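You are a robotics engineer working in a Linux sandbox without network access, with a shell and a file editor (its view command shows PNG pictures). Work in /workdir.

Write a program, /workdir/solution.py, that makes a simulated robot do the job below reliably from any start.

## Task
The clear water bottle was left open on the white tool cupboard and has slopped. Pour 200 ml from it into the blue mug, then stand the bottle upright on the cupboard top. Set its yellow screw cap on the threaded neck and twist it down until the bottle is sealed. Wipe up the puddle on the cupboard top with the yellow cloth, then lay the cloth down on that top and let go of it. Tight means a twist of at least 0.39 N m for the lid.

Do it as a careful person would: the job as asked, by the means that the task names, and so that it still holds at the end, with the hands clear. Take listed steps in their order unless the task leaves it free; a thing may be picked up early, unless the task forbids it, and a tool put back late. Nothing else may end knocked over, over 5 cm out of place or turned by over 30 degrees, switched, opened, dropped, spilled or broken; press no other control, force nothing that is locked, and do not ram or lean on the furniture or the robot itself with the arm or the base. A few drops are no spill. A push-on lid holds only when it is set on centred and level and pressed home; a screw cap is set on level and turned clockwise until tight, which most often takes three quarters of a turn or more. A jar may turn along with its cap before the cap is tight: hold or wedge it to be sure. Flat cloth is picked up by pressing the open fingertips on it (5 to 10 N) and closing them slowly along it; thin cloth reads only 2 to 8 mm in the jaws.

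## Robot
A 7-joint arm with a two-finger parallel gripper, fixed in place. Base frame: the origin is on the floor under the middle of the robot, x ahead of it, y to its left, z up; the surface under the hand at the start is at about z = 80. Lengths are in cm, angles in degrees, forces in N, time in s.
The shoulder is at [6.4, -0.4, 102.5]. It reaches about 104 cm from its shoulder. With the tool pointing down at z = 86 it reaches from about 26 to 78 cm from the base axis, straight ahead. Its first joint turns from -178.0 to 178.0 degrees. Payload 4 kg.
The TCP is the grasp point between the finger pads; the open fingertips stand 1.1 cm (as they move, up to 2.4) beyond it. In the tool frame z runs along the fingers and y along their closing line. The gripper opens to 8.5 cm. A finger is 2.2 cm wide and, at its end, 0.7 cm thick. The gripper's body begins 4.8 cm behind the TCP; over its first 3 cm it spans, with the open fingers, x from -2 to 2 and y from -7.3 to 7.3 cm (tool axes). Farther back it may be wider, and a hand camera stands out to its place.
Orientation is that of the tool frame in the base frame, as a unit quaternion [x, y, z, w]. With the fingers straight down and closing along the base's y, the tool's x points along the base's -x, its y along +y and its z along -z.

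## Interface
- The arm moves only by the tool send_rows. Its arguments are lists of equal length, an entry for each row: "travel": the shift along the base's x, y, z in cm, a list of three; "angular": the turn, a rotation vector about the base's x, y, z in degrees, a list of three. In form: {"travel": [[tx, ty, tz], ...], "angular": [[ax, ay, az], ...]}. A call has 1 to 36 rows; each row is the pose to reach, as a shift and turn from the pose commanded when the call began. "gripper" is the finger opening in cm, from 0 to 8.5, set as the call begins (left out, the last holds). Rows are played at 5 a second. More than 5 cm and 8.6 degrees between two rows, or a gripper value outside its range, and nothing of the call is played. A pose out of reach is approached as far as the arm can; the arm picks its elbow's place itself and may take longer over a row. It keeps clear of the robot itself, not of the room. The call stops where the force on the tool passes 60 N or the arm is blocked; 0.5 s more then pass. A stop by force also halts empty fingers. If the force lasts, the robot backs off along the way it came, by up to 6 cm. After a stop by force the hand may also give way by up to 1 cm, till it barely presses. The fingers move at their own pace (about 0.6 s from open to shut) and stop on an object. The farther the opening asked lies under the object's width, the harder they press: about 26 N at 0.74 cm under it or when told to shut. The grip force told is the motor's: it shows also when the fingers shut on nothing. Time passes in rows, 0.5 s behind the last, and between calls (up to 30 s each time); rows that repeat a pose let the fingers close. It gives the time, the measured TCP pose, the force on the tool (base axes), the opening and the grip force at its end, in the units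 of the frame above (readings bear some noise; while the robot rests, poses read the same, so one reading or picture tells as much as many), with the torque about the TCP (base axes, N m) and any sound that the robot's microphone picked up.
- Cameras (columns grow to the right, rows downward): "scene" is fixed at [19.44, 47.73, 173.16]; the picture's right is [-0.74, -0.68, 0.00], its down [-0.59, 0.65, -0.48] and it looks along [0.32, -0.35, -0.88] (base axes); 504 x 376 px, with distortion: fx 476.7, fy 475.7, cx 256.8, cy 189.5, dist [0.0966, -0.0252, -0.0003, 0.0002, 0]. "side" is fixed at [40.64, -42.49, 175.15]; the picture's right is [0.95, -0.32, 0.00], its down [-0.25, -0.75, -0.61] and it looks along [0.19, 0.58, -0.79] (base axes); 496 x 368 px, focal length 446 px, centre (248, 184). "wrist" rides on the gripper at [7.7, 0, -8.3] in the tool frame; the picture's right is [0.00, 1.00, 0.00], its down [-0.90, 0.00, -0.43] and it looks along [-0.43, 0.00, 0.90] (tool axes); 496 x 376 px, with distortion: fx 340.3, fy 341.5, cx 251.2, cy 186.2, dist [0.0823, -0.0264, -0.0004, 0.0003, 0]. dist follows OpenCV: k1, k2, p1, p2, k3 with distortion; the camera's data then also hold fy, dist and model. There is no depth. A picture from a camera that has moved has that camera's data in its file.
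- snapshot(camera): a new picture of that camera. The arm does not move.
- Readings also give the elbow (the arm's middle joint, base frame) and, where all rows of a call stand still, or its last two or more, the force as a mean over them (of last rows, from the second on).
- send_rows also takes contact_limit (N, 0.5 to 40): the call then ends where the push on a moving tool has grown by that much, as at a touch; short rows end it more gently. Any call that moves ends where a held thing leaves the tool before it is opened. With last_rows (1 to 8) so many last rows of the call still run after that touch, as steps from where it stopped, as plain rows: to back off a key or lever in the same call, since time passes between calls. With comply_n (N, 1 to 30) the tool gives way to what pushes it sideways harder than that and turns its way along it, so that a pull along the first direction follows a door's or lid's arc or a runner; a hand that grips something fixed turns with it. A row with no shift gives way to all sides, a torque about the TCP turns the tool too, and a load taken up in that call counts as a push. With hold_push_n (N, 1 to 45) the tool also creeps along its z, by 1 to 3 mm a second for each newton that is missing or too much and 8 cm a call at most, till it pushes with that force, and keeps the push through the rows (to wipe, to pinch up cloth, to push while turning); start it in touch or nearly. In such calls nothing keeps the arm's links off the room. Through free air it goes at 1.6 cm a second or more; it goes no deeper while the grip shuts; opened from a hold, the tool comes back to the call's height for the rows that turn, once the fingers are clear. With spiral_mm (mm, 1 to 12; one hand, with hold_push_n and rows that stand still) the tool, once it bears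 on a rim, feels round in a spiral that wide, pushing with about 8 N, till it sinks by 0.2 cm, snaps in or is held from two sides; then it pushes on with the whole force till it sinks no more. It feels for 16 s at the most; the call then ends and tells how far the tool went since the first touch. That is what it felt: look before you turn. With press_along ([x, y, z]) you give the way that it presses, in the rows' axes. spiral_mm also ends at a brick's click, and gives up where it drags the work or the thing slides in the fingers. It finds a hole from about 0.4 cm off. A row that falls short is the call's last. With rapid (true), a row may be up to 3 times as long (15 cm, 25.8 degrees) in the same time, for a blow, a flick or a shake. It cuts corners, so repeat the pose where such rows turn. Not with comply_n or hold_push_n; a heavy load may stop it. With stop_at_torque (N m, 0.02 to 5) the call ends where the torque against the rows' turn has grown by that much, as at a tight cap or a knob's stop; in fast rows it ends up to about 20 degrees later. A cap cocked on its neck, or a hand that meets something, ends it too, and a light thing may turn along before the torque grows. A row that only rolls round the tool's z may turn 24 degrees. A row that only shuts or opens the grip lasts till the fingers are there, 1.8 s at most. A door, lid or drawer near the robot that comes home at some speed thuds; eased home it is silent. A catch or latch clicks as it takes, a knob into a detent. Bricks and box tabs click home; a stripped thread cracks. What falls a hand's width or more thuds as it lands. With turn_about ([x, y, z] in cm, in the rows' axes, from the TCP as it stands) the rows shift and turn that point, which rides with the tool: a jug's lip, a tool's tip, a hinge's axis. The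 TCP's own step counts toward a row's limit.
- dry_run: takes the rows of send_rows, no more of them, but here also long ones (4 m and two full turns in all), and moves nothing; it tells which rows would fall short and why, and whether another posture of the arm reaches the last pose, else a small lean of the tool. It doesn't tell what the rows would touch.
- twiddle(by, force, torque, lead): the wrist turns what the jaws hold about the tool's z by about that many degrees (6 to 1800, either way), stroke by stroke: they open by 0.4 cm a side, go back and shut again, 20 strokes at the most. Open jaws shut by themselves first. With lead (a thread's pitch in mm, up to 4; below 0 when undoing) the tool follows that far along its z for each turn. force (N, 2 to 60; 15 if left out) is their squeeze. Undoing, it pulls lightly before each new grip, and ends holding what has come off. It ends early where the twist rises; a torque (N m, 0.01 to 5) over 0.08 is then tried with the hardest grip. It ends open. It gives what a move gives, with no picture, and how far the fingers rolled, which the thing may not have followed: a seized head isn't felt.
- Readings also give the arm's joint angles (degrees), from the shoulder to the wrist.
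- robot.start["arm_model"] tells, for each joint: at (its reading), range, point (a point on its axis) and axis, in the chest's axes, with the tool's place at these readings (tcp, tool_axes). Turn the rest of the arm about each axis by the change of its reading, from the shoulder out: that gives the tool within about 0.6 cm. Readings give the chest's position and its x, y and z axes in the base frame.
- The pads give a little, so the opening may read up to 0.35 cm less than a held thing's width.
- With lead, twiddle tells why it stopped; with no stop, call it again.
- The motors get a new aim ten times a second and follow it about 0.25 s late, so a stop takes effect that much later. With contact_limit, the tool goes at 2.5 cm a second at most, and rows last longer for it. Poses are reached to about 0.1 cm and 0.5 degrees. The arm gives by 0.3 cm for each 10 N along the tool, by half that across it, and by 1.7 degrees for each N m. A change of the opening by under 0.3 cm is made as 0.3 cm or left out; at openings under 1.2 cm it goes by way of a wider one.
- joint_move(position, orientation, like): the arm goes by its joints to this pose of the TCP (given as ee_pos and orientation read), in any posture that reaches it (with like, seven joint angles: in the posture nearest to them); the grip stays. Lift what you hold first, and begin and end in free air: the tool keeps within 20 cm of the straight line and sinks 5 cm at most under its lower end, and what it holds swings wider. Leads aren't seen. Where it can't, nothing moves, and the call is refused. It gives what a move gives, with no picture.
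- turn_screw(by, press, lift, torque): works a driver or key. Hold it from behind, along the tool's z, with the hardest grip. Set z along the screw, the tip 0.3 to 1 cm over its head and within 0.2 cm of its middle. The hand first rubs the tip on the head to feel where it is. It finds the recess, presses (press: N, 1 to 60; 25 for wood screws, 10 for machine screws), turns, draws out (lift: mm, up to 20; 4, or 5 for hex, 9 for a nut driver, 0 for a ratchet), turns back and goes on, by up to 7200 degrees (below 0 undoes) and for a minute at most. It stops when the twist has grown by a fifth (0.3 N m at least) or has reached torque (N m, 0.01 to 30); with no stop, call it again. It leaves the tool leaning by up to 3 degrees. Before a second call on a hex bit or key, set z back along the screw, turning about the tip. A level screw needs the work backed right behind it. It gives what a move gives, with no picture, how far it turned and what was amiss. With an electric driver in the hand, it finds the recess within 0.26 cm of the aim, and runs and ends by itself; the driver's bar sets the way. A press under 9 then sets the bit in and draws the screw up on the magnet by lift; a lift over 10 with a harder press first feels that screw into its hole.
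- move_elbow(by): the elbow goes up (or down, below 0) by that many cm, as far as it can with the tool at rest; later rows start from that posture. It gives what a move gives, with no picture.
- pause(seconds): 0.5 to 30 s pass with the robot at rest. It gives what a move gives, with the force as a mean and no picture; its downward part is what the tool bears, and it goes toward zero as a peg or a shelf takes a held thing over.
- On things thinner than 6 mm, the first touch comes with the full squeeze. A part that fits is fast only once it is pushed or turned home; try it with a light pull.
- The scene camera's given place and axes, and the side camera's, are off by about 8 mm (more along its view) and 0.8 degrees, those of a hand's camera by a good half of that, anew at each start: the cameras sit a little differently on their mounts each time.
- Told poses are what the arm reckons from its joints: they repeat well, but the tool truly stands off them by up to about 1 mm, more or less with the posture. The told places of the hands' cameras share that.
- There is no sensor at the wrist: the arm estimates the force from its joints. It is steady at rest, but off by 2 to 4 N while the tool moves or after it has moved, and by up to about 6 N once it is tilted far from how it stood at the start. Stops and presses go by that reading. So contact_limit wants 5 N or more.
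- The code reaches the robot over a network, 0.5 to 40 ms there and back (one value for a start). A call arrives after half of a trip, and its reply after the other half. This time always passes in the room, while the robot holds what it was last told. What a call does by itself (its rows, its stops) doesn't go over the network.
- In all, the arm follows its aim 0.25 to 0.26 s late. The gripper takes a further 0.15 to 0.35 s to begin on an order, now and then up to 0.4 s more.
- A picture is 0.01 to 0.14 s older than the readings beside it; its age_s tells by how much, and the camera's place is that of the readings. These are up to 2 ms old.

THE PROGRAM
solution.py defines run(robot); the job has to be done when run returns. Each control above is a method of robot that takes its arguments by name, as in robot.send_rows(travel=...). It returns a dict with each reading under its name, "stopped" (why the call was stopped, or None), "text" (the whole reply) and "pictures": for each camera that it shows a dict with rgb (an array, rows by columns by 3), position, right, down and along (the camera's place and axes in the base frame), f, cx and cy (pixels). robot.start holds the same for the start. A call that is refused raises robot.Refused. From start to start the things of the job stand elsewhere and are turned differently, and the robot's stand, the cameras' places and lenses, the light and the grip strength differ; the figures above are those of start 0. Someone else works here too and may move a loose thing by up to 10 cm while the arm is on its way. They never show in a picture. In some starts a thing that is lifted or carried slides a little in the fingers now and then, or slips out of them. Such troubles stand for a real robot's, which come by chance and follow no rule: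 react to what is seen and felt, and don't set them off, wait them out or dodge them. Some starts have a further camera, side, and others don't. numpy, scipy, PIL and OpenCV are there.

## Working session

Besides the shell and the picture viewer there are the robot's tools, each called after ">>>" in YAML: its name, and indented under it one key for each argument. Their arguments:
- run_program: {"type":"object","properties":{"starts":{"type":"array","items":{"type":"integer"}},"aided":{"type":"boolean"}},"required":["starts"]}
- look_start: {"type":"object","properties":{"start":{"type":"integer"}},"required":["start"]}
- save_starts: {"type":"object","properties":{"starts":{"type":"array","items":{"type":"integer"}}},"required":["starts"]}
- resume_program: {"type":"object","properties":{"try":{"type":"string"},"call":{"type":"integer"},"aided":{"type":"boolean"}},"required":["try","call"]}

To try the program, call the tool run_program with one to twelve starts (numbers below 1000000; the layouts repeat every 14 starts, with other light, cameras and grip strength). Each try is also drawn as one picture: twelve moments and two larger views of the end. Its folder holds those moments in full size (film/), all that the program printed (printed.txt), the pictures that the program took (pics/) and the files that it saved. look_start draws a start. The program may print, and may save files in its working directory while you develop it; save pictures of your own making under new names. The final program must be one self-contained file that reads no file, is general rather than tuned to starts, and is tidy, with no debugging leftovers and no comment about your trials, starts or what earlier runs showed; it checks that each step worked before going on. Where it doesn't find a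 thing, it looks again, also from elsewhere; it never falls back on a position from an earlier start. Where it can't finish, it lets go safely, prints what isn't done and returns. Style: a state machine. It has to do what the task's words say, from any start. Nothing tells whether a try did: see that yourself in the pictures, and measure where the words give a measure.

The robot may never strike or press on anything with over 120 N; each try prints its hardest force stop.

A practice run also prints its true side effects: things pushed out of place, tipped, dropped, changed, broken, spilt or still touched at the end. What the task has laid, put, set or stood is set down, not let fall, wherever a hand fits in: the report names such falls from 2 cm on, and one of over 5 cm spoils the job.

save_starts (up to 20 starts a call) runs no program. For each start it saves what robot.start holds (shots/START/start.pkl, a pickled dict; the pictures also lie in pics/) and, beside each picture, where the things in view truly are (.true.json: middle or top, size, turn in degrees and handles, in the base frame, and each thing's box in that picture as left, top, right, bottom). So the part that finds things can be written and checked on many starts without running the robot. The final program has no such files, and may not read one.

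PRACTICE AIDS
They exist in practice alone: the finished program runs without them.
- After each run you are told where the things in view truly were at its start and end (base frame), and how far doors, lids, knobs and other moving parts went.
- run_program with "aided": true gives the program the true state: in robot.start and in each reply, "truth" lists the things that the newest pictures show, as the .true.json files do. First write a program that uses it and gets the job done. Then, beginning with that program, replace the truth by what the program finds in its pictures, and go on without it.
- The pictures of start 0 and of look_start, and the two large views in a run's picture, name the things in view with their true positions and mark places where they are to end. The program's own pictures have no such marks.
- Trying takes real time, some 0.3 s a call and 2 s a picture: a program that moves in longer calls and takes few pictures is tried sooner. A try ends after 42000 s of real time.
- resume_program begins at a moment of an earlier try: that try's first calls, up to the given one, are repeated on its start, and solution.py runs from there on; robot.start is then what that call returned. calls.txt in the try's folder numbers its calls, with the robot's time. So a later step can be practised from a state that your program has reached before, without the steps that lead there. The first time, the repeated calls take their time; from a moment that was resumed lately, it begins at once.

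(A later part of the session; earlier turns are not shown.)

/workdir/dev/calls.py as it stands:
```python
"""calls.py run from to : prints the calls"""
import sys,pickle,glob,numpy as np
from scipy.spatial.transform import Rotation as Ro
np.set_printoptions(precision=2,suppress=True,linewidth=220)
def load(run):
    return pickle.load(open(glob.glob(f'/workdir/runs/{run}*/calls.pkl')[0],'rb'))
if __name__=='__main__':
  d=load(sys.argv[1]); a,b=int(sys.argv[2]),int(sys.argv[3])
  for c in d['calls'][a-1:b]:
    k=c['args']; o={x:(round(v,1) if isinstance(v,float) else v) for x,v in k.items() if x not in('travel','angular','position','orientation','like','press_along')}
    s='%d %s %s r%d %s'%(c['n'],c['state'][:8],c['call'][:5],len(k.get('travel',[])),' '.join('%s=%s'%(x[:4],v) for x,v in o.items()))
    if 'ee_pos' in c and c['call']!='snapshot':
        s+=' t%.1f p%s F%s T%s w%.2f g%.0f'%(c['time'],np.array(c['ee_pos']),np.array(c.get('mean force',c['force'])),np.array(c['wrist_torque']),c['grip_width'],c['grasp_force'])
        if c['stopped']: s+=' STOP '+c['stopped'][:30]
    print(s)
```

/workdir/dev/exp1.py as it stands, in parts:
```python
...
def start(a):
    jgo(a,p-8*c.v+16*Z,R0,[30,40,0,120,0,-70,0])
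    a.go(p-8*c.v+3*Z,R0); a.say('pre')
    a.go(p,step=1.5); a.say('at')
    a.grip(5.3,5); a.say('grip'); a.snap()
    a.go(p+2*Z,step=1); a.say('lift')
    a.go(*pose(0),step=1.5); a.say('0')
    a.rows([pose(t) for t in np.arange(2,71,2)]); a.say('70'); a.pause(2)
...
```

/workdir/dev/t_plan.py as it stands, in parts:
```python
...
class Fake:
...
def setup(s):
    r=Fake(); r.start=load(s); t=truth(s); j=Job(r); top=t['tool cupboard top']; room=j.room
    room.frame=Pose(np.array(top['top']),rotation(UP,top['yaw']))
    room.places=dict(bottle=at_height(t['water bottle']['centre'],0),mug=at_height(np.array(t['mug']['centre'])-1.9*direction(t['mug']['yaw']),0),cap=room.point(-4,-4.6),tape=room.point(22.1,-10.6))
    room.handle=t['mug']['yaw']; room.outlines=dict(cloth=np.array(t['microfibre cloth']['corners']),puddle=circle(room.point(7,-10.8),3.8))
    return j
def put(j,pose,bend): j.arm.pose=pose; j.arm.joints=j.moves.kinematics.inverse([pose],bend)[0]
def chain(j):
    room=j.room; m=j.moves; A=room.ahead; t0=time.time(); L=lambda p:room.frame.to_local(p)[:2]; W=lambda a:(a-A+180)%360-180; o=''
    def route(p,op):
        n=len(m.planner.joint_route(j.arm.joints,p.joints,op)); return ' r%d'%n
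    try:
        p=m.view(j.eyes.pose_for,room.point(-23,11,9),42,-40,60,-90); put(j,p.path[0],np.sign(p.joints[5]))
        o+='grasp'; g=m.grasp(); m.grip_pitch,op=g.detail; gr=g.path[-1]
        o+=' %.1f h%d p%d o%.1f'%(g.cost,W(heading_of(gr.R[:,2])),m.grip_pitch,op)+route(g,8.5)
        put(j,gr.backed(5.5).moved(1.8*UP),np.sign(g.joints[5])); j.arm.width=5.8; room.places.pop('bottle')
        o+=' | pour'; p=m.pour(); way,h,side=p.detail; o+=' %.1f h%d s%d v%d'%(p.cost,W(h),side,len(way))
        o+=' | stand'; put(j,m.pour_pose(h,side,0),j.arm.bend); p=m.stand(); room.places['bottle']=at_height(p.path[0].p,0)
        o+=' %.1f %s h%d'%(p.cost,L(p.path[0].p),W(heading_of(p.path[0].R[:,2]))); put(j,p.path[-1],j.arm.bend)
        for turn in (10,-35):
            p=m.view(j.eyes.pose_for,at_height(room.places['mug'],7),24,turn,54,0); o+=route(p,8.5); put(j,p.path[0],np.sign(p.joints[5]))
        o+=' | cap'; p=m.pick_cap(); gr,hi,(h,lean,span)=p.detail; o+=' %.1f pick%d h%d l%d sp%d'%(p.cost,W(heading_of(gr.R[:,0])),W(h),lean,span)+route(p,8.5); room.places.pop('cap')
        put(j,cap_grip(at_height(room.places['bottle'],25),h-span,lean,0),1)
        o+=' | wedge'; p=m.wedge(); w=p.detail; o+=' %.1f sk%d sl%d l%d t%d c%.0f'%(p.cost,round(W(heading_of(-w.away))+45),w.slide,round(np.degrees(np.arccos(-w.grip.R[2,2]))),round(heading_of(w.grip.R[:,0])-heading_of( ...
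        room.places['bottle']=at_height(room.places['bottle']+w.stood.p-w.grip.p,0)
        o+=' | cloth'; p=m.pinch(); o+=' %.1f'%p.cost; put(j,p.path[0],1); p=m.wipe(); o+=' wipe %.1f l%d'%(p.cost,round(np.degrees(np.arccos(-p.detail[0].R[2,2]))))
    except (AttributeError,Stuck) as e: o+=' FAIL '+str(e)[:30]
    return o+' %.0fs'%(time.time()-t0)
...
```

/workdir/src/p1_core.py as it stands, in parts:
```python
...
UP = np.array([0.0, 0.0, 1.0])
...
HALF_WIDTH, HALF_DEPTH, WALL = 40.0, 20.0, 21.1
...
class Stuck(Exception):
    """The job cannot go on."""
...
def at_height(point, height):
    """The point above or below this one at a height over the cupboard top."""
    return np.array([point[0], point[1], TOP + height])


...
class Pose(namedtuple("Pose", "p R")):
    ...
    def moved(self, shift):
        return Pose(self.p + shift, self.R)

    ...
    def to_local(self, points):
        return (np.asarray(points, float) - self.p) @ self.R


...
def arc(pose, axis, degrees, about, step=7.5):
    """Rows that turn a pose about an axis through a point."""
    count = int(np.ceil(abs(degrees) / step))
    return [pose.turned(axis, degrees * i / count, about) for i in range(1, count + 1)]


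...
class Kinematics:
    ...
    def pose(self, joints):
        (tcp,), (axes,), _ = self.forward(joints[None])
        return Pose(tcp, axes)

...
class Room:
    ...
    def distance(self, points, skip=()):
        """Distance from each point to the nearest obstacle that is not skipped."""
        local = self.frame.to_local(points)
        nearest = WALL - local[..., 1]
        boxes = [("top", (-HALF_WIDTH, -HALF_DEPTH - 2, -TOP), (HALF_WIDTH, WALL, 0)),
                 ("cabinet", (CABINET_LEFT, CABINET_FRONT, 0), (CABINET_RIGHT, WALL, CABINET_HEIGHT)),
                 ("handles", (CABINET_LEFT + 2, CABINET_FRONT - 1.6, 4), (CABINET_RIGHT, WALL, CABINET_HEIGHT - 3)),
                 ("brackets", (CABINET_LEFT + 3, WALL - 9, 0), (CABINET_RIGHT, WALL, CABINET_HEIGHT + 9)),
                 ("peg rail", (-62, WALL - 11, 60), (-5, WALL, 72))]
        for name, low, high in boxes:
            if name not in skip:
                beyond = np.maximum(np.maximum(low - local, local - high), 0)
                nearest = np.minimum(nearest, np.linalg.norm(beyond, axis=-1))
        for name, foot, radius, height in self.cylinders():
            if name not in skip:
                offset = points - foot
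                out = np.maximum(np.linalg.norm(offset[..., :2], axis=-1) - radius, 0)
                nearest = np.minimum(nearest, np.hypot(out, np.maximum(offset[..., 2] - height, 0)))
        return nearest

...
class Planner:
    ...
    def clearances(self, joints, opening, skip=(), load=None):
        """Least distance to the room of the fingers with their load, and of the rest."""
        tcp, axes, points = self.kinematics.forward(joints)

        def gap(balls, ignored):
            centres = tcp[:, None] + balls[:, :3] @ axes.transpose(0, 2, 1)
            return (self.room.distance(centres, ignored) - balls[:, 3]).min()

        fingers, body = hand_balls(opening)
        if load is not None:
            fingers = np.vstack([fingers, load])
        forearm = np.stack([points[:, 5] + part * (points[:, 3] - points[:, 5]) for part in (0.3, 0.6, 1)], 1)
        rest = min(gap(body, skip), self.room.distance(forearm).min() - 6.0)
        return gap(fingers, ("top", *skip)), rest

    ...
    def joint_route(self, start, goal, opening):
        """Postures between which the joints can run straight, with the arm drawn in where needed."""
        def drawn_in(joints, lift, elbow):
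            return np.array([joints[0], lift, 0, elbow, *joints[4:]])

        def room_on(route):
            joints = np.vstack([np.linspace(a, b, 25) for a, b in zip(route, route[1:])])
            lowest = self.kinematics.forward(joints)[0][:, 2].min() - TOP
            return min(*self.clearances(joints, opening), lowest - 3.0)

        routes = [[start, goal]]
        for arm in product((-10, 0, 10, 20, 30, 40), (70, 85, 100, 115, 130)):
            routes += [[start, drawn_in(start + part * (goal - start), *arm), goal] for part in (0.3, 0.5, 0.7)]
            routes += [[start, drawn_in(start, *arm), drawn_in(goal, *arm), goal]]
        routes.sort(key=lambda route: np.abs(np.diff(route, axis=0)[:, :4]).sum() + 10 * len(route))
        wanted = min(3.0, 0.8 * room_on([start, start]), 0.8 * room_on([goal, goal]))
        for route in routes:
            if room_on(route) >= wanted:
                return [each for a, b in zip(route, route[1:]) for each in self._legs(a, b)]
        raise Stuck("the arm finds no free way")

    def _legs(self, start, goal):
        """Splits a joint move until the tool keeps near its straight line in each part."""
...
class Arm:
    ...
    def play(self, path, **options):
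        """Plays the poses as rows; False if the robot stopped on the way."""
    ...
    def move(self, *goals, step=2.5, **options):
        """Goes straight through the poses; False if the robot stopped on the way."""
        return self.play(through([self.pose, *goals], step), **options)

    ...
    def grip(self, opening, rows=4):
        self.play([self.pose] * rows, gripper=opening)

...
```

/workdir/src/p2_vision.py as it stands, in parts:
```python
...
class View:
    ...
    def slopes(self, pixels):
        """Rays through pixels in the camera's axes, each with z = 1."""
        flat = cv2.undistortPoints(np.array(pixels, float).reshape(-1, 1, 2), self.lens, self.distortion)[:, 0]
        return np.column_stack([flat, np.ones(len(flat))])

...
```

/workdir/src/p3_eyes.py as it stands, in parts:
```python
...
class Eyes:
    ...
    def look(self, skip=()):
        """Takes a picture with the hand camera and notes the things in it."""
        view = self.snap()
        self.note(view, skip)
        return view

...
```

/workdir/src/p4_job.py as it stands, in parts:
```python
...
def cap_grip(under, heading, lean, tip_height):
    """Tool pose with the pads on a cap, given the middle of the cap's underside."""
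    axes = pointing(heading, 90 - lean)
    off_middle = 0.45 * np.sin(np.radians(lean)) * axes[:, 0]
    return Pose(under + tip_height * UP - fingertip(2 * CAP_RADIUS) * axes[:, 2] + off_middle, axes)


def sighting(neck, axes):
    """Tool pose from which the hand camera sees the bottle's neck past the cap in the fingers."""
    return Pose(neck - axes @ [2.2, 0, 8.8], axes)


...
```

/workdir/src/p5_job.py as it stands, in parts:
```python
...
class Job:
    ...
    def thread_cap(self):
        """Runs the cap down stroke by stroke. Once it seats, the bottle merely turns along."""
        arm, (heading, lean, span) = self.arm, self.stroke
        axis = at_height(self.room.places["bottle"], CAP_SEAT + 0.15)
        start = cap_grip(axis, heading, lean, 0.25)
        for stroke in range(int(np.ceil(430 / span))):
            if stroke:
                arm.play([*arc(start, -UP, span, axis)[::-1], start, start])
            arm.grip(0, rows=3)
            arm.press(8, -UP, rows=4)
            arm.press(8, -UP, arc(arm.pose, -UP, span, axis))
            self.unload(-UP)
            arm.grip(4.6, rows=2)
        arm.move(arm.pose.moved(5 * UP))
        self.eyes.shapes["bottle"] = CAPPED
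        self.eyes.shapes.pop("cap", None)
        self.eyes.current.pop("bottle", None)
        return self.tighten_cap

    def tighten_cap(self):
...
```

View /workdir/runs/030_start0/film.png

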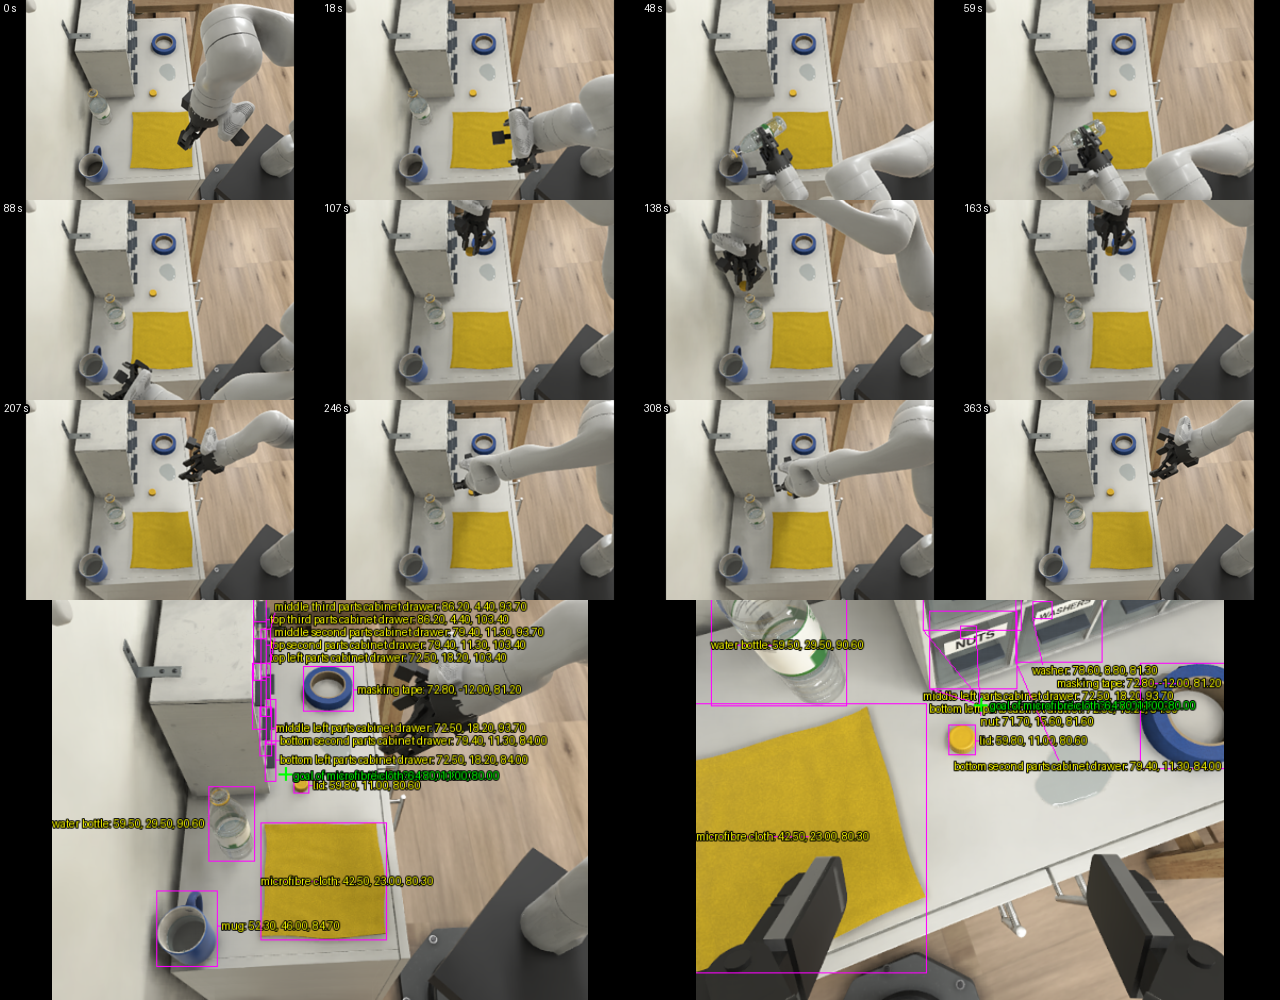

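View /workdir/view/a.png

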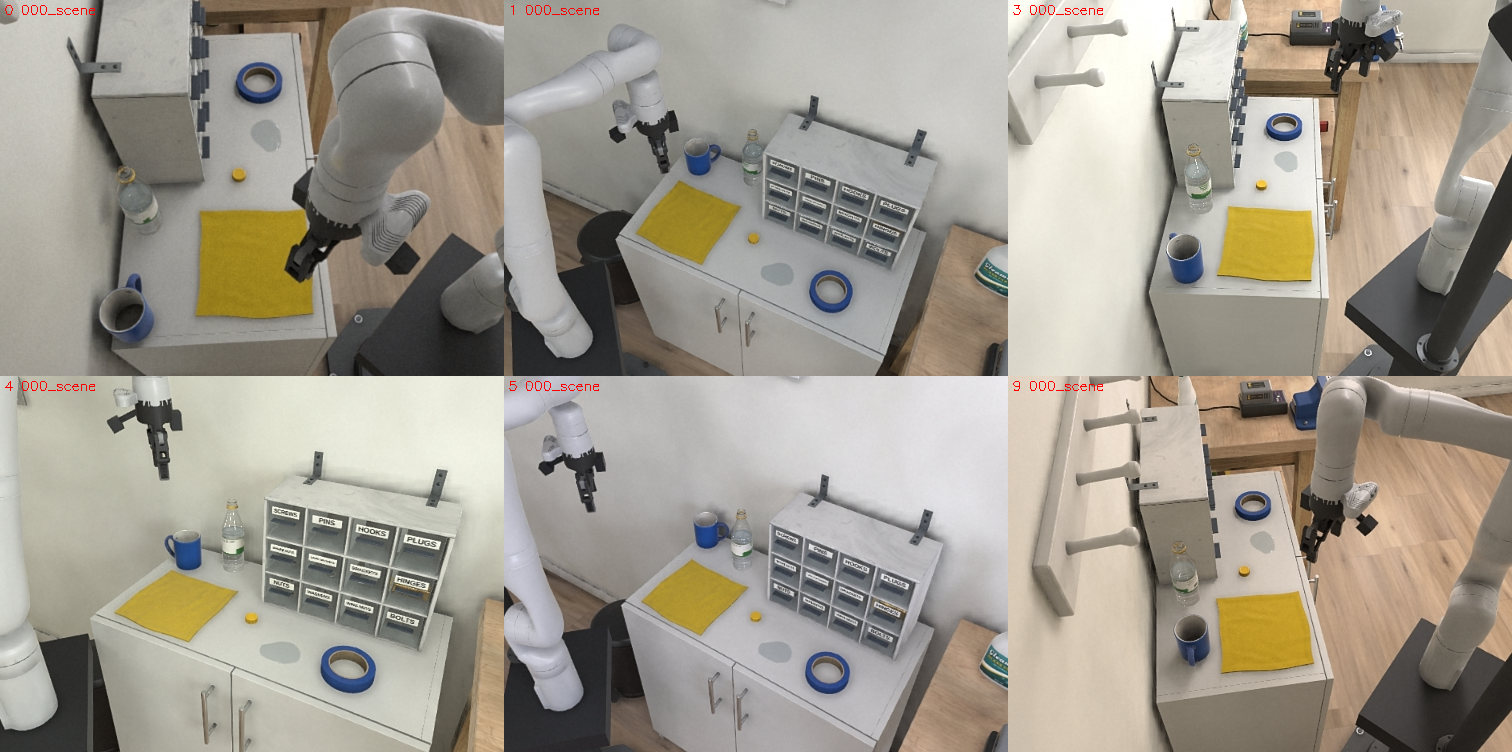

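```bash
cd /workdir; cat > /tmp/t.py <<'E'
import sys; sys.path[:0]=['/workdir/dev','/workdir/src']
from t_plan import *
np.set_printoptions(precision=1)
for s,pairs in ((3,[((62,33),(113,29)),((30,82),(90,76))]),(9,[((77,48),(125,39)),((70,103),(126,94)),((60,172),(122,160))])):
    j=setup(s); v=j.eyes.fixed['scene']; F=j.room.frame; o=F.to_local(v.camera.p); print(o)
    for root,tip in pairs:
        r=(v.slopes([root])@v.camera.R.T@F.R)[0]; a=o+r*(19.3-o[1])/r[1]
        r=(v.slopes([tip])@v.camera.R.T@F.R)[0]; b=o+r*(a[0]-o[0])/r[0]
        print(s,a,b)
E
python3 /tmp/t.py
```

```text
[-102.4  -10.8   99.2]
3 [-37.2  19.3  64.1] [-37.2  12.   65. ]
3 [-49.8  19.3  64.2] [-49.8  11.7  65.4]
[-93.8   1.9 106.7]
9 [-24.2  19.3  61.9] [-24.2  12.   62.9]
9 [-37.   19.3  61.8] [-37.   11.7  62.6]
9 [-50.   19.3  61.9] [-50.   11.9  62.9]
```

```bash
cd /workdir; python3 - <<'E'
p='src/p1_core.py'; s=open(p).read()
s=s.replace('("peg rail", (-62, WALL - 11, 60), (-5, WALL, 72))','("peg rail", (-58, WALL - 10, 60.5), (-5, WALL, 70))')
s=s.replace('self.room.distance(forearm).min() - 6.0','self.room.distance(forearm).min() - 5.3')
s=s.replace('''        for route in routes:
            if room_on(route) >= wanted:
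                return [each for a, b in zip(route, route[1:]) for each in self._legs(a, b)]
        raise Stuck("the arm finds no free way")
''','''        route = next((route for route in routes if room_on(route) >= wanted), None) or max(routes, key=room_on)
        if room_on(route) < min(wanted, 0.5) - 0.3:
            raise Stuck("the arm finds no free way")
        return [each for a, b in zip(route, route[1:]) for each in self._legs(a, b)]
''')
open(p,'w').write(s)
p='src/p5_job.py'; s=open(p).read()
s=s.replace('''        for stroke in range(int(np.ceil(430 / span))):
            if stroke:
                arm.play([*arc(start, -UP, span, axis)[::-1], start, start])
            arm.grip(0, rows=3)
''','''        for _ in range(int(np.ceil(430 / span))):
            arm.grip(0, rows=3)
''')
s=s.replace('''            arm.grip(4.6, rows=2)
        arm.move(arm.pose.moved(5 * UP))
''','''            arm.grip(4.6, rows=2)
            arm.play([*arc(start, -UP, span, axis)[::-1], start, start])
        arm.move(start.moved(3 * UP), sighting(axis - 0.8 * UP, start.R))
''')
s=s.replace('''        self.eyes.current.pop("bottle", None)
        return self.tighten_cap''','''        self.eyes.current.pop("bottle", None)
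        self.eyes.look()
        return self.tighten_cap''')
open(p,'w').write(s)
p='dev/t_plan.py'; s=open(p).read()
s=s.replace("put(j,cap_grip(at_height(room.places['bottle'],25),h-span,lean,0),1)","put(j,p.path[-1],1)")
open(p,'w').write(s)
E
python3 dev/t_plan.py 0 1 2 3 4 5 6 7 8 9 10 11 12 13 | cut -d'|' -f4-
```

```text
 cap 1.1 pick45 h5 l20 sp110 r4 | wedge 0.6 sk0 sl13 l10 t0 c1 r1 | cloth 0.0 wipe 0.0 l0 2s
 cap 1.1 pick45 h5 l20 sp110 r4 | wedge 0.6 sk0 sl13 l10 t0 c1 r1 | cloth 0.0 wipe 0.0 l0 2s
 cap 2.0 pick-62 h-2 l30 sp55 r2 | wedge 2.9 sk-8 sl10 l30 t0 c5 r2 | cloth 0.0 wipe 1.1 l30 2s
 cap 1.1 pick45 h5 l20 sp110 r4 | wedge 0.6 sk0 sl13 l10 t0 c1 r1 | cloth 0.0 wipe 0.0 l0 2s
 cap 1.2 pick-85 h-5 l20 sp110 r2 | wedge 0.9 sk0 sl13 l10 t0 c5 r1 | cloth 0.0 wipe 0.0 l0 2s
 cap 1.1 pick45 h5 l20 sp110 r4 | wedge 0.6 sk0 sl13 l10 t0 c1 r1 | cloth 0.0 wipe 0.0 l0 2s
 cap 1.2 pick-85 h-5 l20 sp110 r2 | wedge 2.9 sk8 sl13 l10 t-15 c1 r1 | cloth 0.0 wipe 0.0 l0 2s
 cap 1.3 pick-80 h-20 l20 sp80 r4 | wedge 0.7 sk0 sl13 l10 t0 c4 r1 | cloth 0.0 wipe 0.0 l0 2s
 cap 1.4 pick-80 h0 l20 sp80 r2 | wedge 2.1 sk-8 sl13 l20 t0 c3 r1 | cloth 0.0 wipe 0.8 l20 2s
 cap 1.1 pick45 h5 l20 sp110 r2 | wedge 1.3 sk0 sl13 l10 t0 c1 r1 | cloth 0.0 wipe 0.0 l0 2s
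 cap 1.2 pick-85 h-5 l20 sp110 r2 | wedge 0.8 sk0 sl13 l10 t0 c1 r1 | cloth 0.0 wipe 0.0 l0 2s
 cap 1.2 pick-85 h-5 l20 sp110 r2 | wedge 0.9 sk0 sl13 l10 t0 c5 r1 | cloth 0.0 wipe 0.0 l0 2s
 cap 1.1 pick45 h25 l20 sp110 r4 | wedge 0.6 sk0 sl13 l10 t0 c1 r1 | cloth 0.0 wipe 0.0 l0 2s
 cap 1.1 pick45 h5 l20 sp110 r4 | wedge 0.6 sk0 sl13 l10 t0 c1 r1 | cloth 0.0 wipe 0.0 l0 2s
```

>>> run_program:
  starts: [0]
  aided: true

```text
start 0: the program ran to its end; ended at 320 s after 157 calls; force stops 0; side effects: none; picture: runs/032_start0/film.png
truly, at the start (base frame, cm): water bottle middle [65.1, 31.9, 90.6], turned 70.0 degrees; mug middle [52.3, 46.0, 84.7], turned -53.0 degrees; tool cupboard top top [64.8, 11.0, 80.0], turned -45.0 degrees; microfibre cloth middle [42.5, 23.0, 80.3], its own corners [[58.9, 22.7, 80.5], [43.4, 38.9, 80.3], [27.0, 23.4, 80.4], [42.4, 7.2, 80.3]], 100% lying open
truly, at the end (base frame, cm): water bottle middle [59.7, 29.1, 90.6], turned -160.0 degrees; mug middle [52.3, 46.0, 84.7], turned -53.0 degrees; tool cupboard top top [64.8, 11.0, 80.0], turned -45.0 degrees; microfibre cloth middle [41.3, 23.1, 82.2], its own corners [[45.8, 19.5, 80.5], [39.1, 26.3, 80.4], [31.2, 23.6, 80.6], [42.2, 18.0, 80.3]], 30% lying open; top left parts cabinet drawer middle [72.5, 18.2, 103.4], slid to 0.0 (shut 0.0, open 12.5); middle left parts cabinet drawer middle [72.5, 18.2, 93.7], slid to 0.0 (shut 0.0, open 12.5); masking tape middle [74.4, -13.4, 81.2], turned 137.0 degrees; top second parts cabinet drawer middle [79.4, 11.3, 103.4], slid to 0.0 (shut 0.0, open 12.5); lid middle [59.7, 29.1, 101.0], turned -11.0 degrees; middle second parts cabinet drawer middle [79.4, 11.3, 93.7], slid to 0.0 (shut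 0.0, open 12.5); nut middle [71.7, 15.6, 81.6], turned -110.0 degrees; bottom left parts cabinet drawer middle [72.5, 18.2, 84.0], slid to 0.0 (shut 0.0, open 12.5); top third parts cabinet drawer middle [86.2, 4.4, 103.4], slid to 0.0 (shut 0.0, open 12.5); washer middle [78.6, 8.8, 81.3], turned -110.0 degrees; bottom second parts cabinet drawer middle [79.4, 11.3, 84.0], slid to 0.0 (shut 0.0, open 12.5); middle third parts cabinet drawer middle [86.2, 4.4, 93.7], slid to 0.0 (shut 0.0, open 12.5)
truly, parts that move: top left parts cabinet drawer slides from 0 (shut) to 125 (open) mm: 0 at the start, 0 to 0 on the way, 0 at the end; middle left parts cabinet drawer slides from 0 (shut) to 125 (open) mm: 0 at the start, 0 to 0 on the way, 0 at the end; top second parts cabinet drawer slides from 0 (shut) to 125 (open) mm: 0 at the start, 0 to 0 on the way, 0 at the end; middle second parts cabinet drawer slides from 0 (shut) to 125 (open) mm: 0 at the start, 0 to 0 on the way, 0 at the end; top third parts cabinet drawer slides from 0 (shut) to 125 (open) mm: 0 at the start, 0 to 0 on the way, 0 at the end; bottom left parts cabinet drawer slides from 0 (shut) to 125 (open) mm: 0 at the start, 0 to 0 on the way, 0 at the end; middle third parts cabinet drawer slides from 0 (shut) to 125 (open) mm: 0 at the start, 0 to 0 on the way, 0 at the end; bottom second parts cabinet drawer slides from 0 (shut) to 125 (open) mm: 0 at the start, 0 to 0 on the way, 0 at the end
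The job is done.
survey #1-11 t=22 cpu=3 | cap 0.24 mug 0.25 bottle 0.23 tape 0.43
take_bottle #12-19 t=40 cpu=1 | cap 0.16 mug 0.26 tape 0.30
pour #20-33 t=63 cpu=1 | cap 0.16 mug 0.26 tape 0.30
stand_bottle #34-38 t=73 cpu=0 | cap 0.16 mug 0.26 tape 0.30 bottle 0.16
check_mug #39-43 t=88 cpu=1 | cap 0.17 mug 0.26 tape 0.31 bottle 0.18
take_cap #44-53 t=107 cpu=0 | mug 0.27 tape 0.29 bottle 0.18
set_cap #54-59 t=117 cpu=0 | mug 0.30 tape 0.27 bottle 0.02
thread_cap #60-86 t=171 cpu=0 | mug 0.30 tape 0.27 bottle 0.06
tighten_cap #87-114 t=219 cpu=1 | mug 0.30 tape 0.27 bottle 1.10
take_cloth #115-130 t=251 cpu=1 | mug 0.30 tape 0.28 bottle 1.10
wipe #131-147 t=297 cpu=0 | mug 0.30 tape 2.23 bottle 1.10
lay_cloth #148-151 t=305 cpu=0 | mug 0.30 tape 2.23 bottle 1.10
check_top #152-157 t=320 cpu=1 | mug 0.31 tape 0.23 bottle 1.10
```

```bash
cd /workdir; python3 dev/calls.py 032 54 114; python3 - <<'E'
import sys; sys.path.insert(0,'/workdir/dev')
from calls import *
d=load('032')
for c in d['calls'][48:]:
    if c['call']=='snapshot':
        t=c['truth']; print(c['n'],c['state'],{k:(t[k]['centre'],t[k].get('yaw'),{x:y for x,y in t[k].items() if x not in('centre','yaw','name','box','size')}) for k in ('lid','water bottle') if k in t})
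E
```

```text
54 set_cap send_ r7  t109.1 p[ 56.08  25.73 107.31] F[ 0.8 -0.3 -1.4] T[0.18 0.17 0.07] w3.12 g18
55 set_cap snaps r0 came=wrist
56 set_cap send_ r5  t110.8 p[ 58.74  29.14 104.65] F[ 0.7  1.2 -0.5] T[-0.1   0.03  0.04] w3.12 g18
57 set_cap send_ r2  t111.8 p[ 58.81  29.09 104.7 ] F[-0.6  1.  -0.3] T[-0.1  -0.11 -0.04] w3.12 g18
58 set_cap send_ r14 cont=6.0 t115.0 p[ 58.79  29.16 103.46] F[ 0.1 -0.3 -0.1] T[ 0.23 -0.08  0.13] w3.12 g18 STOP stopped in row 14: the force o
59 set_cap send_ r6 hold=8 t116.8 p[ 58.83  29.17 103.46] F[0.19 0.02 6.65] T[0.21 0.26 0.18] w3.12 g18
60 thread_c send_ r3 grip=0 t117.9 p[ 58.89  29.12 103.45] F[0.08 0.07 8.08] T[ 0.04 -0.13 -0.01] w3.12 g25
61 thread_c send_ r4 hold=8 t119.2 p[ 58.87  29.1  103.44] F[0.05 1.67 7.69] T[-0.23  0.08 -0.11] w3.12 g25
62 thread_c send_ r15 hold=8 t122.8 p[ 58.85  29.99 103.33] F[-1.6  0.6  5.6] T[-0.4   0.02  0.  ] w3.12 g26
63 thread_c send_ r2  t123.7 p[ 58.84  29.98 103.34] F[-1.3  0.5  3.1] T[-0.36 -0.04 -0.01] w3.12 g26
64 thread_c send_ r2 grip=4.6 t125.5 p[ 58.84  29.95 103.34] F[-0.31  0.08 -2.14] T[-0.04  0.11 -0.08] w4.63 g0
65 thread_c send_ r17  t129.4 p[ 58.77  29.23 102.65] F[ 0.4  1.9 -0.7] T[-0.11  0.06 -0.02] w4.63 g0
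66 thread_c send_ r3 grip=0 t131.2 p[ 58.77  29.23 102.64] F[ 0.46  1.77 -0.69] T[-0.13  0.05 -0.01] w3.17 g25
67 thread_c send_ r4 hold=8 t132.5 p[ 58.82  29.18 102.63] F[-0.22 -0.53  6.01] T[0.06 0.32 0.05] w3.17 g25
68 thread_c send_ r15 hold=8 t136.0 p[ 59.01  30.23 102.54] F[ 1.8 -0.3  7.2] T[-0.1   0.05 -0.03] w3.17 g26
69 thread_c send_ r2  t137.0 p[ 59.03  30.21 102.55] F[ 1.8 -0.3  3.2] T[-0.07 -0.03 -0.04] w3.17 g26
70 thread_c send_ r2 grip=4.6 t138.7 p[ 59.02  30.23 102.55] F[ 1.2  -0.41 -1.55] T[-0.06  0.18 -0.08] w4.68 g0
71 thread_c send_ r17  t142.7 p[ 58.7   29.03 102.61] F[ 1.2 -1.  -1. ] T[0.38 0.16 0.06] w4.68 g0
72 thread_c send_ r3 grip=0 t144.2 p[ 58.7   29.04 102.63] F[ 0.81 -1.35 -1.07] T[0.49 0.08 0.06] w3.12 g26
73 thread_c send_ r4 hold=8 t145.5 p[ 58.81  29.02 102.57] F[-0.64 -1.23  5.54] T[0.29 0.17 0.05] w3.12 g26
74 thread_c send_ r15 hold=8 t149.1 p[ 58.82  30.13 102.52] F[ 0.  -2.6  8.6] T[-0.14  0.05  0.09] w3.12 g26
75 thread_c send_ r2  t150.0 p[ 58.8   30.13 102.53] F[-0.1 -1.7  3.5] T[-0.11 -0.08  0.07] w3.12 g25
76 thread_c send_ r2  t150.9 p[ 58.74  30.16 102.52] F[ 0.1 -1.6  1.8] T[-0.1  -0.15  0.07] w3.12 g26
77 thread_c send_ r2 grip=4.6 t152.3 p[ 58.75  30.18 102.42] F[ 0.12 -0.79  0.69] T[0.06 0.07 0.05] w4.63 g0
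78 thread_c send_ r17  t156.2 p[ 58.81  29.13 102.98] F[ 1.9 -0.8 -0.8] T[0.26 0.31 0.11] w4.63 g0
79 thread_c send_ r3 grip=0 t157.8 p[ 58.81  29.13 102.99] F[ 2.02 -0.85 -0.75] T[0.24 0.31 0.09] w3.12 g25
80 thread_c send_ r4 hold=8 t159.1 p[ 58.86  29.11 103.  ] F[ 0.27 -1.79  6.23] T[0.23 0.3  0.08] w3.12 g26
81 thread_c send_ r15 hold=8 t162.6 p[ 58.88  30.15 102.94] F[ 2.1 -0.1  5.8] T[-0.1   0.08 -0.01] w3.12 g26
82 thread_c send_ r2  t163.6 p[ 58.9   30.14 102.95] F[ 2.2 -0.2  3.1] T[-0.04  0.03 -0.04] w3.12 g26
83 thread_c send_ r2 grip=4.6 t165.3 p[ 58.89  30.15 102.95] F[ 1.14 -0.03 -2.05] T[-0.16  0.17 -0.04] w4.63 g0
84 thread_c send_ r17  t169.3 p[ 58.75  29.06 102.7 ] F[ 1.5  1.5 -1.3] T[-0.13  0.3   0.  ] w4.63 g0
85 thread_c send_ r4  t170.6 p[ 55.89  25.71 107.21] F[ 1.3  1.8 -2.9] T[-0.04  0.15 -0.03] w4.63 g0
86 thread_c snaps r0 came=wrist
87 tighten_ joint r0  t174.1 p[ 58.86  29.79 107.78] F[ 1.6  0.5 -2. ] T[0.06 0.19 0.01] w4.63 g0
88 tighten_ snaps r0 came=wrist
89 tighten_ send_ r5  t175.7 p[ 58.81  29.79 102.8 ] F[ 2.2  0.8 -0.5] T[-0.1   0.26  0.14] w4.63 g0
90 tighten_ send_ r4 grip=0 t177.5 p[ 58.81  29.79 102.82] F[2.1  0.79 0.61] T[-0.07  0.26  0.14] w3.12 g26
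91 tighten_ snaps r0 came=wrist
92 tighten_ send_ r3  t178.7 p[ 58.85  29.72 103.95] F[ 0.8  1.  -3. ] T[-0.12  0.04 -0.07] w3.12 g26
93 tighten_ snaps r0 came=wrist
94 tighten_ send_ r1  t179.5 p[ 59.95  29.96 103.96] F[-0.6 -2.  -1.3] T[ 0.29 -0.1   0.03] w3.12 g27
95 tighten_ send_ r3  t180.7 p[ 59.88  29.9  102.83] F[ 2.1  1.5 -1.2] T[-0.16  0.32  0.04] w3.12 g26
96 tighten_ send_ r16  t184.4 p[44.67 30.03 99.03] F[ 0.5 -0.9  2.6] T[ 0.13 -0.11  0.22] w3.12 g26
97 tighten_ send_ r31 cont=12 t190.8 p[58.1  30.16 99.37] F[1.6 0.4 0.8] T[0.14 0.16 0.05] w3.12 g25 STOP stopped in row 29: the force o
98 tighten_ snaps r0 came=wrist
99 tighten_ send_ r12 hold=21.5 t193.9 p[58.4  30.24 99.49] F[-11.51  -0.89  14.25] T[-0.09 -0.34 -0.19] w3.12 g25
100 tighten_ send_ r6 hold=21.5 t195.6 p[58.49 30.38 99.46] F[-11.6  -1.9  15.9] T[-0.25 -0.32  0.17] w3.12 g26
101 tighten_ send_ r6 hold=21.5 t197.3 p[58.56 30.48 99.46] F[-9.9 -0.6 18.4] T[-0.28 -0.14  0.3 ] w3.12 g26
102 tighten_ send_ r6 hold=22.7 t199.1 p[58.61 30.44 99.48] F[-11.1  -1.1  19.4] T[-0.43 -0.04  0.19] w3.17 g26
103 tighten_ send_ r6 hold=23.8 t200.8 p[58.64 30.51 99.5 ] F[-13.   -1.7  19.4] T[-0.48 -0.22  0.25] w3.17 g26
104 tighten_ send_ r6 hold=25.0 t202.5 p[58.7  30.78 99.42] F[-12.7   0.1  22.1] T[-0.27 -0.11  0.33] w3.19 g26
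105 tighten_ send_ r6 hold=26.7 t204.3 p[58.7  30.88 99.34] F[-13.5   0.1  18.9] T[-0.12 -0.48  0.57] w3.24 g26
106 tighten_ snaps r0 came=wrist
107 tighten_ send_ r2  t205.3 p[58.5  30.63 99.21] F[-0.4  4.1  6.4] T[0.04 0.07 0.13] w3.19 g26
108 tighten_ send_ r2  t206.2 p[58.39 30.55 99.14] F[-0.8  5.3  3.3] T[ 0.1  -0.04  0.05] w3.19 g25
109 tighten_ send_ r20  t210.8 p[44.77 29.72 98.67] F[ 2.7  1.  -0.3] T[0.19 0.17 0.09] w3.19 g26
110 tighten_ send_ r17  t214.7 p[ 59.94  30.12 102.7 ] F[ 0.   0.4 -2.6] T[-0.13 -0.01  0.03] w3.19 g26
111 tighten_ send_ r5 cont=6.0 t216.0 p[ 60.    30.16 102.63] F[ 1.3  0.9 -0.6] T[-0.23  0.21  0.03] w3.19 g26 STOP stopped in row 4: the force on
112 tighten_ send_ r4 grip=4.8 t217.8 p[ 59.99  30.16 102.63] F[ 1.32  0.91 -0.8 ] T[-0.22  0.18  0.01] w4.80 g0
113 tighten_ send_ r3  t218.9 p[ 59.98  30.1  108.53] F[ 1.3  1.1 -1.5] T[-0.08  0.13 -0.03] w4.80 g0
114 tighten_ snaps r0 came=wrist
49 take_cap {'lid': ([58.7, 10.6, 80.6], 135.0, {'tilt': 0, 'foot_top_z': [80.0, 81.3]}), 'water bottle': ([59.2, 29.5, 90.6], 50.0, {'tilt': 0, 'foot_top_z': [80.0, 101.3]})}
52 take_cap {'lid': ([58.7, 10.6, 80.7], 135.0, {'tilt': 0, 'foot_top_z': [80.0, 81.3]}), 'water bottle': ([59.2, 29.5, 90.6], 50.0, {'tilt': 0, 'foot_top_z': [80.0, 101.3]})}
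55 set_cap {'lid': ([56.5, 26.1, 105.2], 95.0, {'tilt': 0, 'foot_top_z': [104.5, 105.9]}), 'water bottle': ([59.2, 29.5, 90.6], 50.0, {'tilt': 0, 'foot_top_z': [80.0, 101.3]})}
86 thread_cap {'lid': ([59.1, 29.9, 101.0], 16.0, {'tilt': 0, 'foot_top_z': [100.4, 101.7]}), 'water bottle': ([59.1, 29.9, 90.6], -145.0, {'tilt': 0, 'foot_top_z': [80.0, 101.3]})}
88 tighten_cap {'lid': ([59.1, 29.9, 101.0], 16.0, {'tilt': 0, 'foot_top_z': [100.4, 101.7]}), 'water bottle': ([59.1, 29.9, 90.6], -145.0, {'tilt': 0, 'foot_top_z': [80.0, 101.3]})}
91 tighten_cap {'lid': ([59.1, 29.9, 101.0], 16.0, {'tilt': 0, 'foot_top_z': [100.4, 101.7]}), 'water bottle': ([59.1, 29.9, 90.7], -145.0, {'tilt': 0, 'foot_top_z': [80.0, 101.3]})}
93 tighten_cap {'lid': ([59.2, 29.8, 102.2], 16.0, {'tilt': 0, 'foot_top_z': [101.5, 102.8]}), 'water bottle': ([59.2, 29.8, 91.8], -145.0, {'tilt': 0, 'foot_top_z': [81.1, 102.4]})}
98 tighten_cap {'lid': ([59.4, 30.2, 98.2], 20.0, {'tilt': 38, 'foot_top_z': [96.5, 99.9]}), 'water bottle': ([65.8, 30.0, 90.0], -138.0, {'tilt': 38, 'foot_top_z': [78.9, 101.2]})}
106 tighten_cap {'lid': ([60.1, 30.8, 98.5], -12.0, {'tilt': 36, 'foot_top_z': [96.9, 100.0]}), 'water bottle': ([66.2, 30.2, 90.1], -154.0, {'tilt': 37, 'foot_top_z': [79.0, 101.2]})}
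114 tighten_cap {'lid': ([59.7, 29.1, 101.0], -11.0, {'tilt': 0, 'foot_top_z': [100.4, 101.7]}), 'water bottle': ([59.7, 29.1, 90.6], -160.0, {'tilt': 0, 'foot_top_z': [80.0, 101.3]})}
117 take_cloth {'lid': ([59.7, 29.1, 101.0], -11.0, {'tilt': 0, 'foot_top_z': [100.4, 101.7]}), 'water bottle': ([59.7, 29.1, 90.6], -160.0, {'tilt': 0, 'foot_top_z': [80.0, 101.3]})}
130 take_cloth {'lid': ([59.7, 29.1, 101.0], -11.0, {'tilt': 0, 'foot_top_z': [100.4, 101.7]}), 'water bottle': ([59.7, 29.1, 90.6], -160.0, {'tilt': 0, 'foot_top_z': [80.0, 101.3]})}
154 check_top {'lid': ([59.7, 29.1, 101.0], -11.0, {'tilt': 0, 'foot_top_z': [100.4, 101.7]}), 'water bottle': ([59.7, 29.1, 90.6], -160.0, {'tilt': 0, 'foot_top_z': [80.0, 101.3]})}
157 check_top {'lid': ([59.7, 29.1, 101.0], -11.0, {'tilt': 0, 'foot_top_z': [100.4, 101.7]}), 'water bottle': ([59.7, 29.1, 90.6], -160.0, {'tilt': 0, 'foot_top_z': [80.0, 101.3]})}
```

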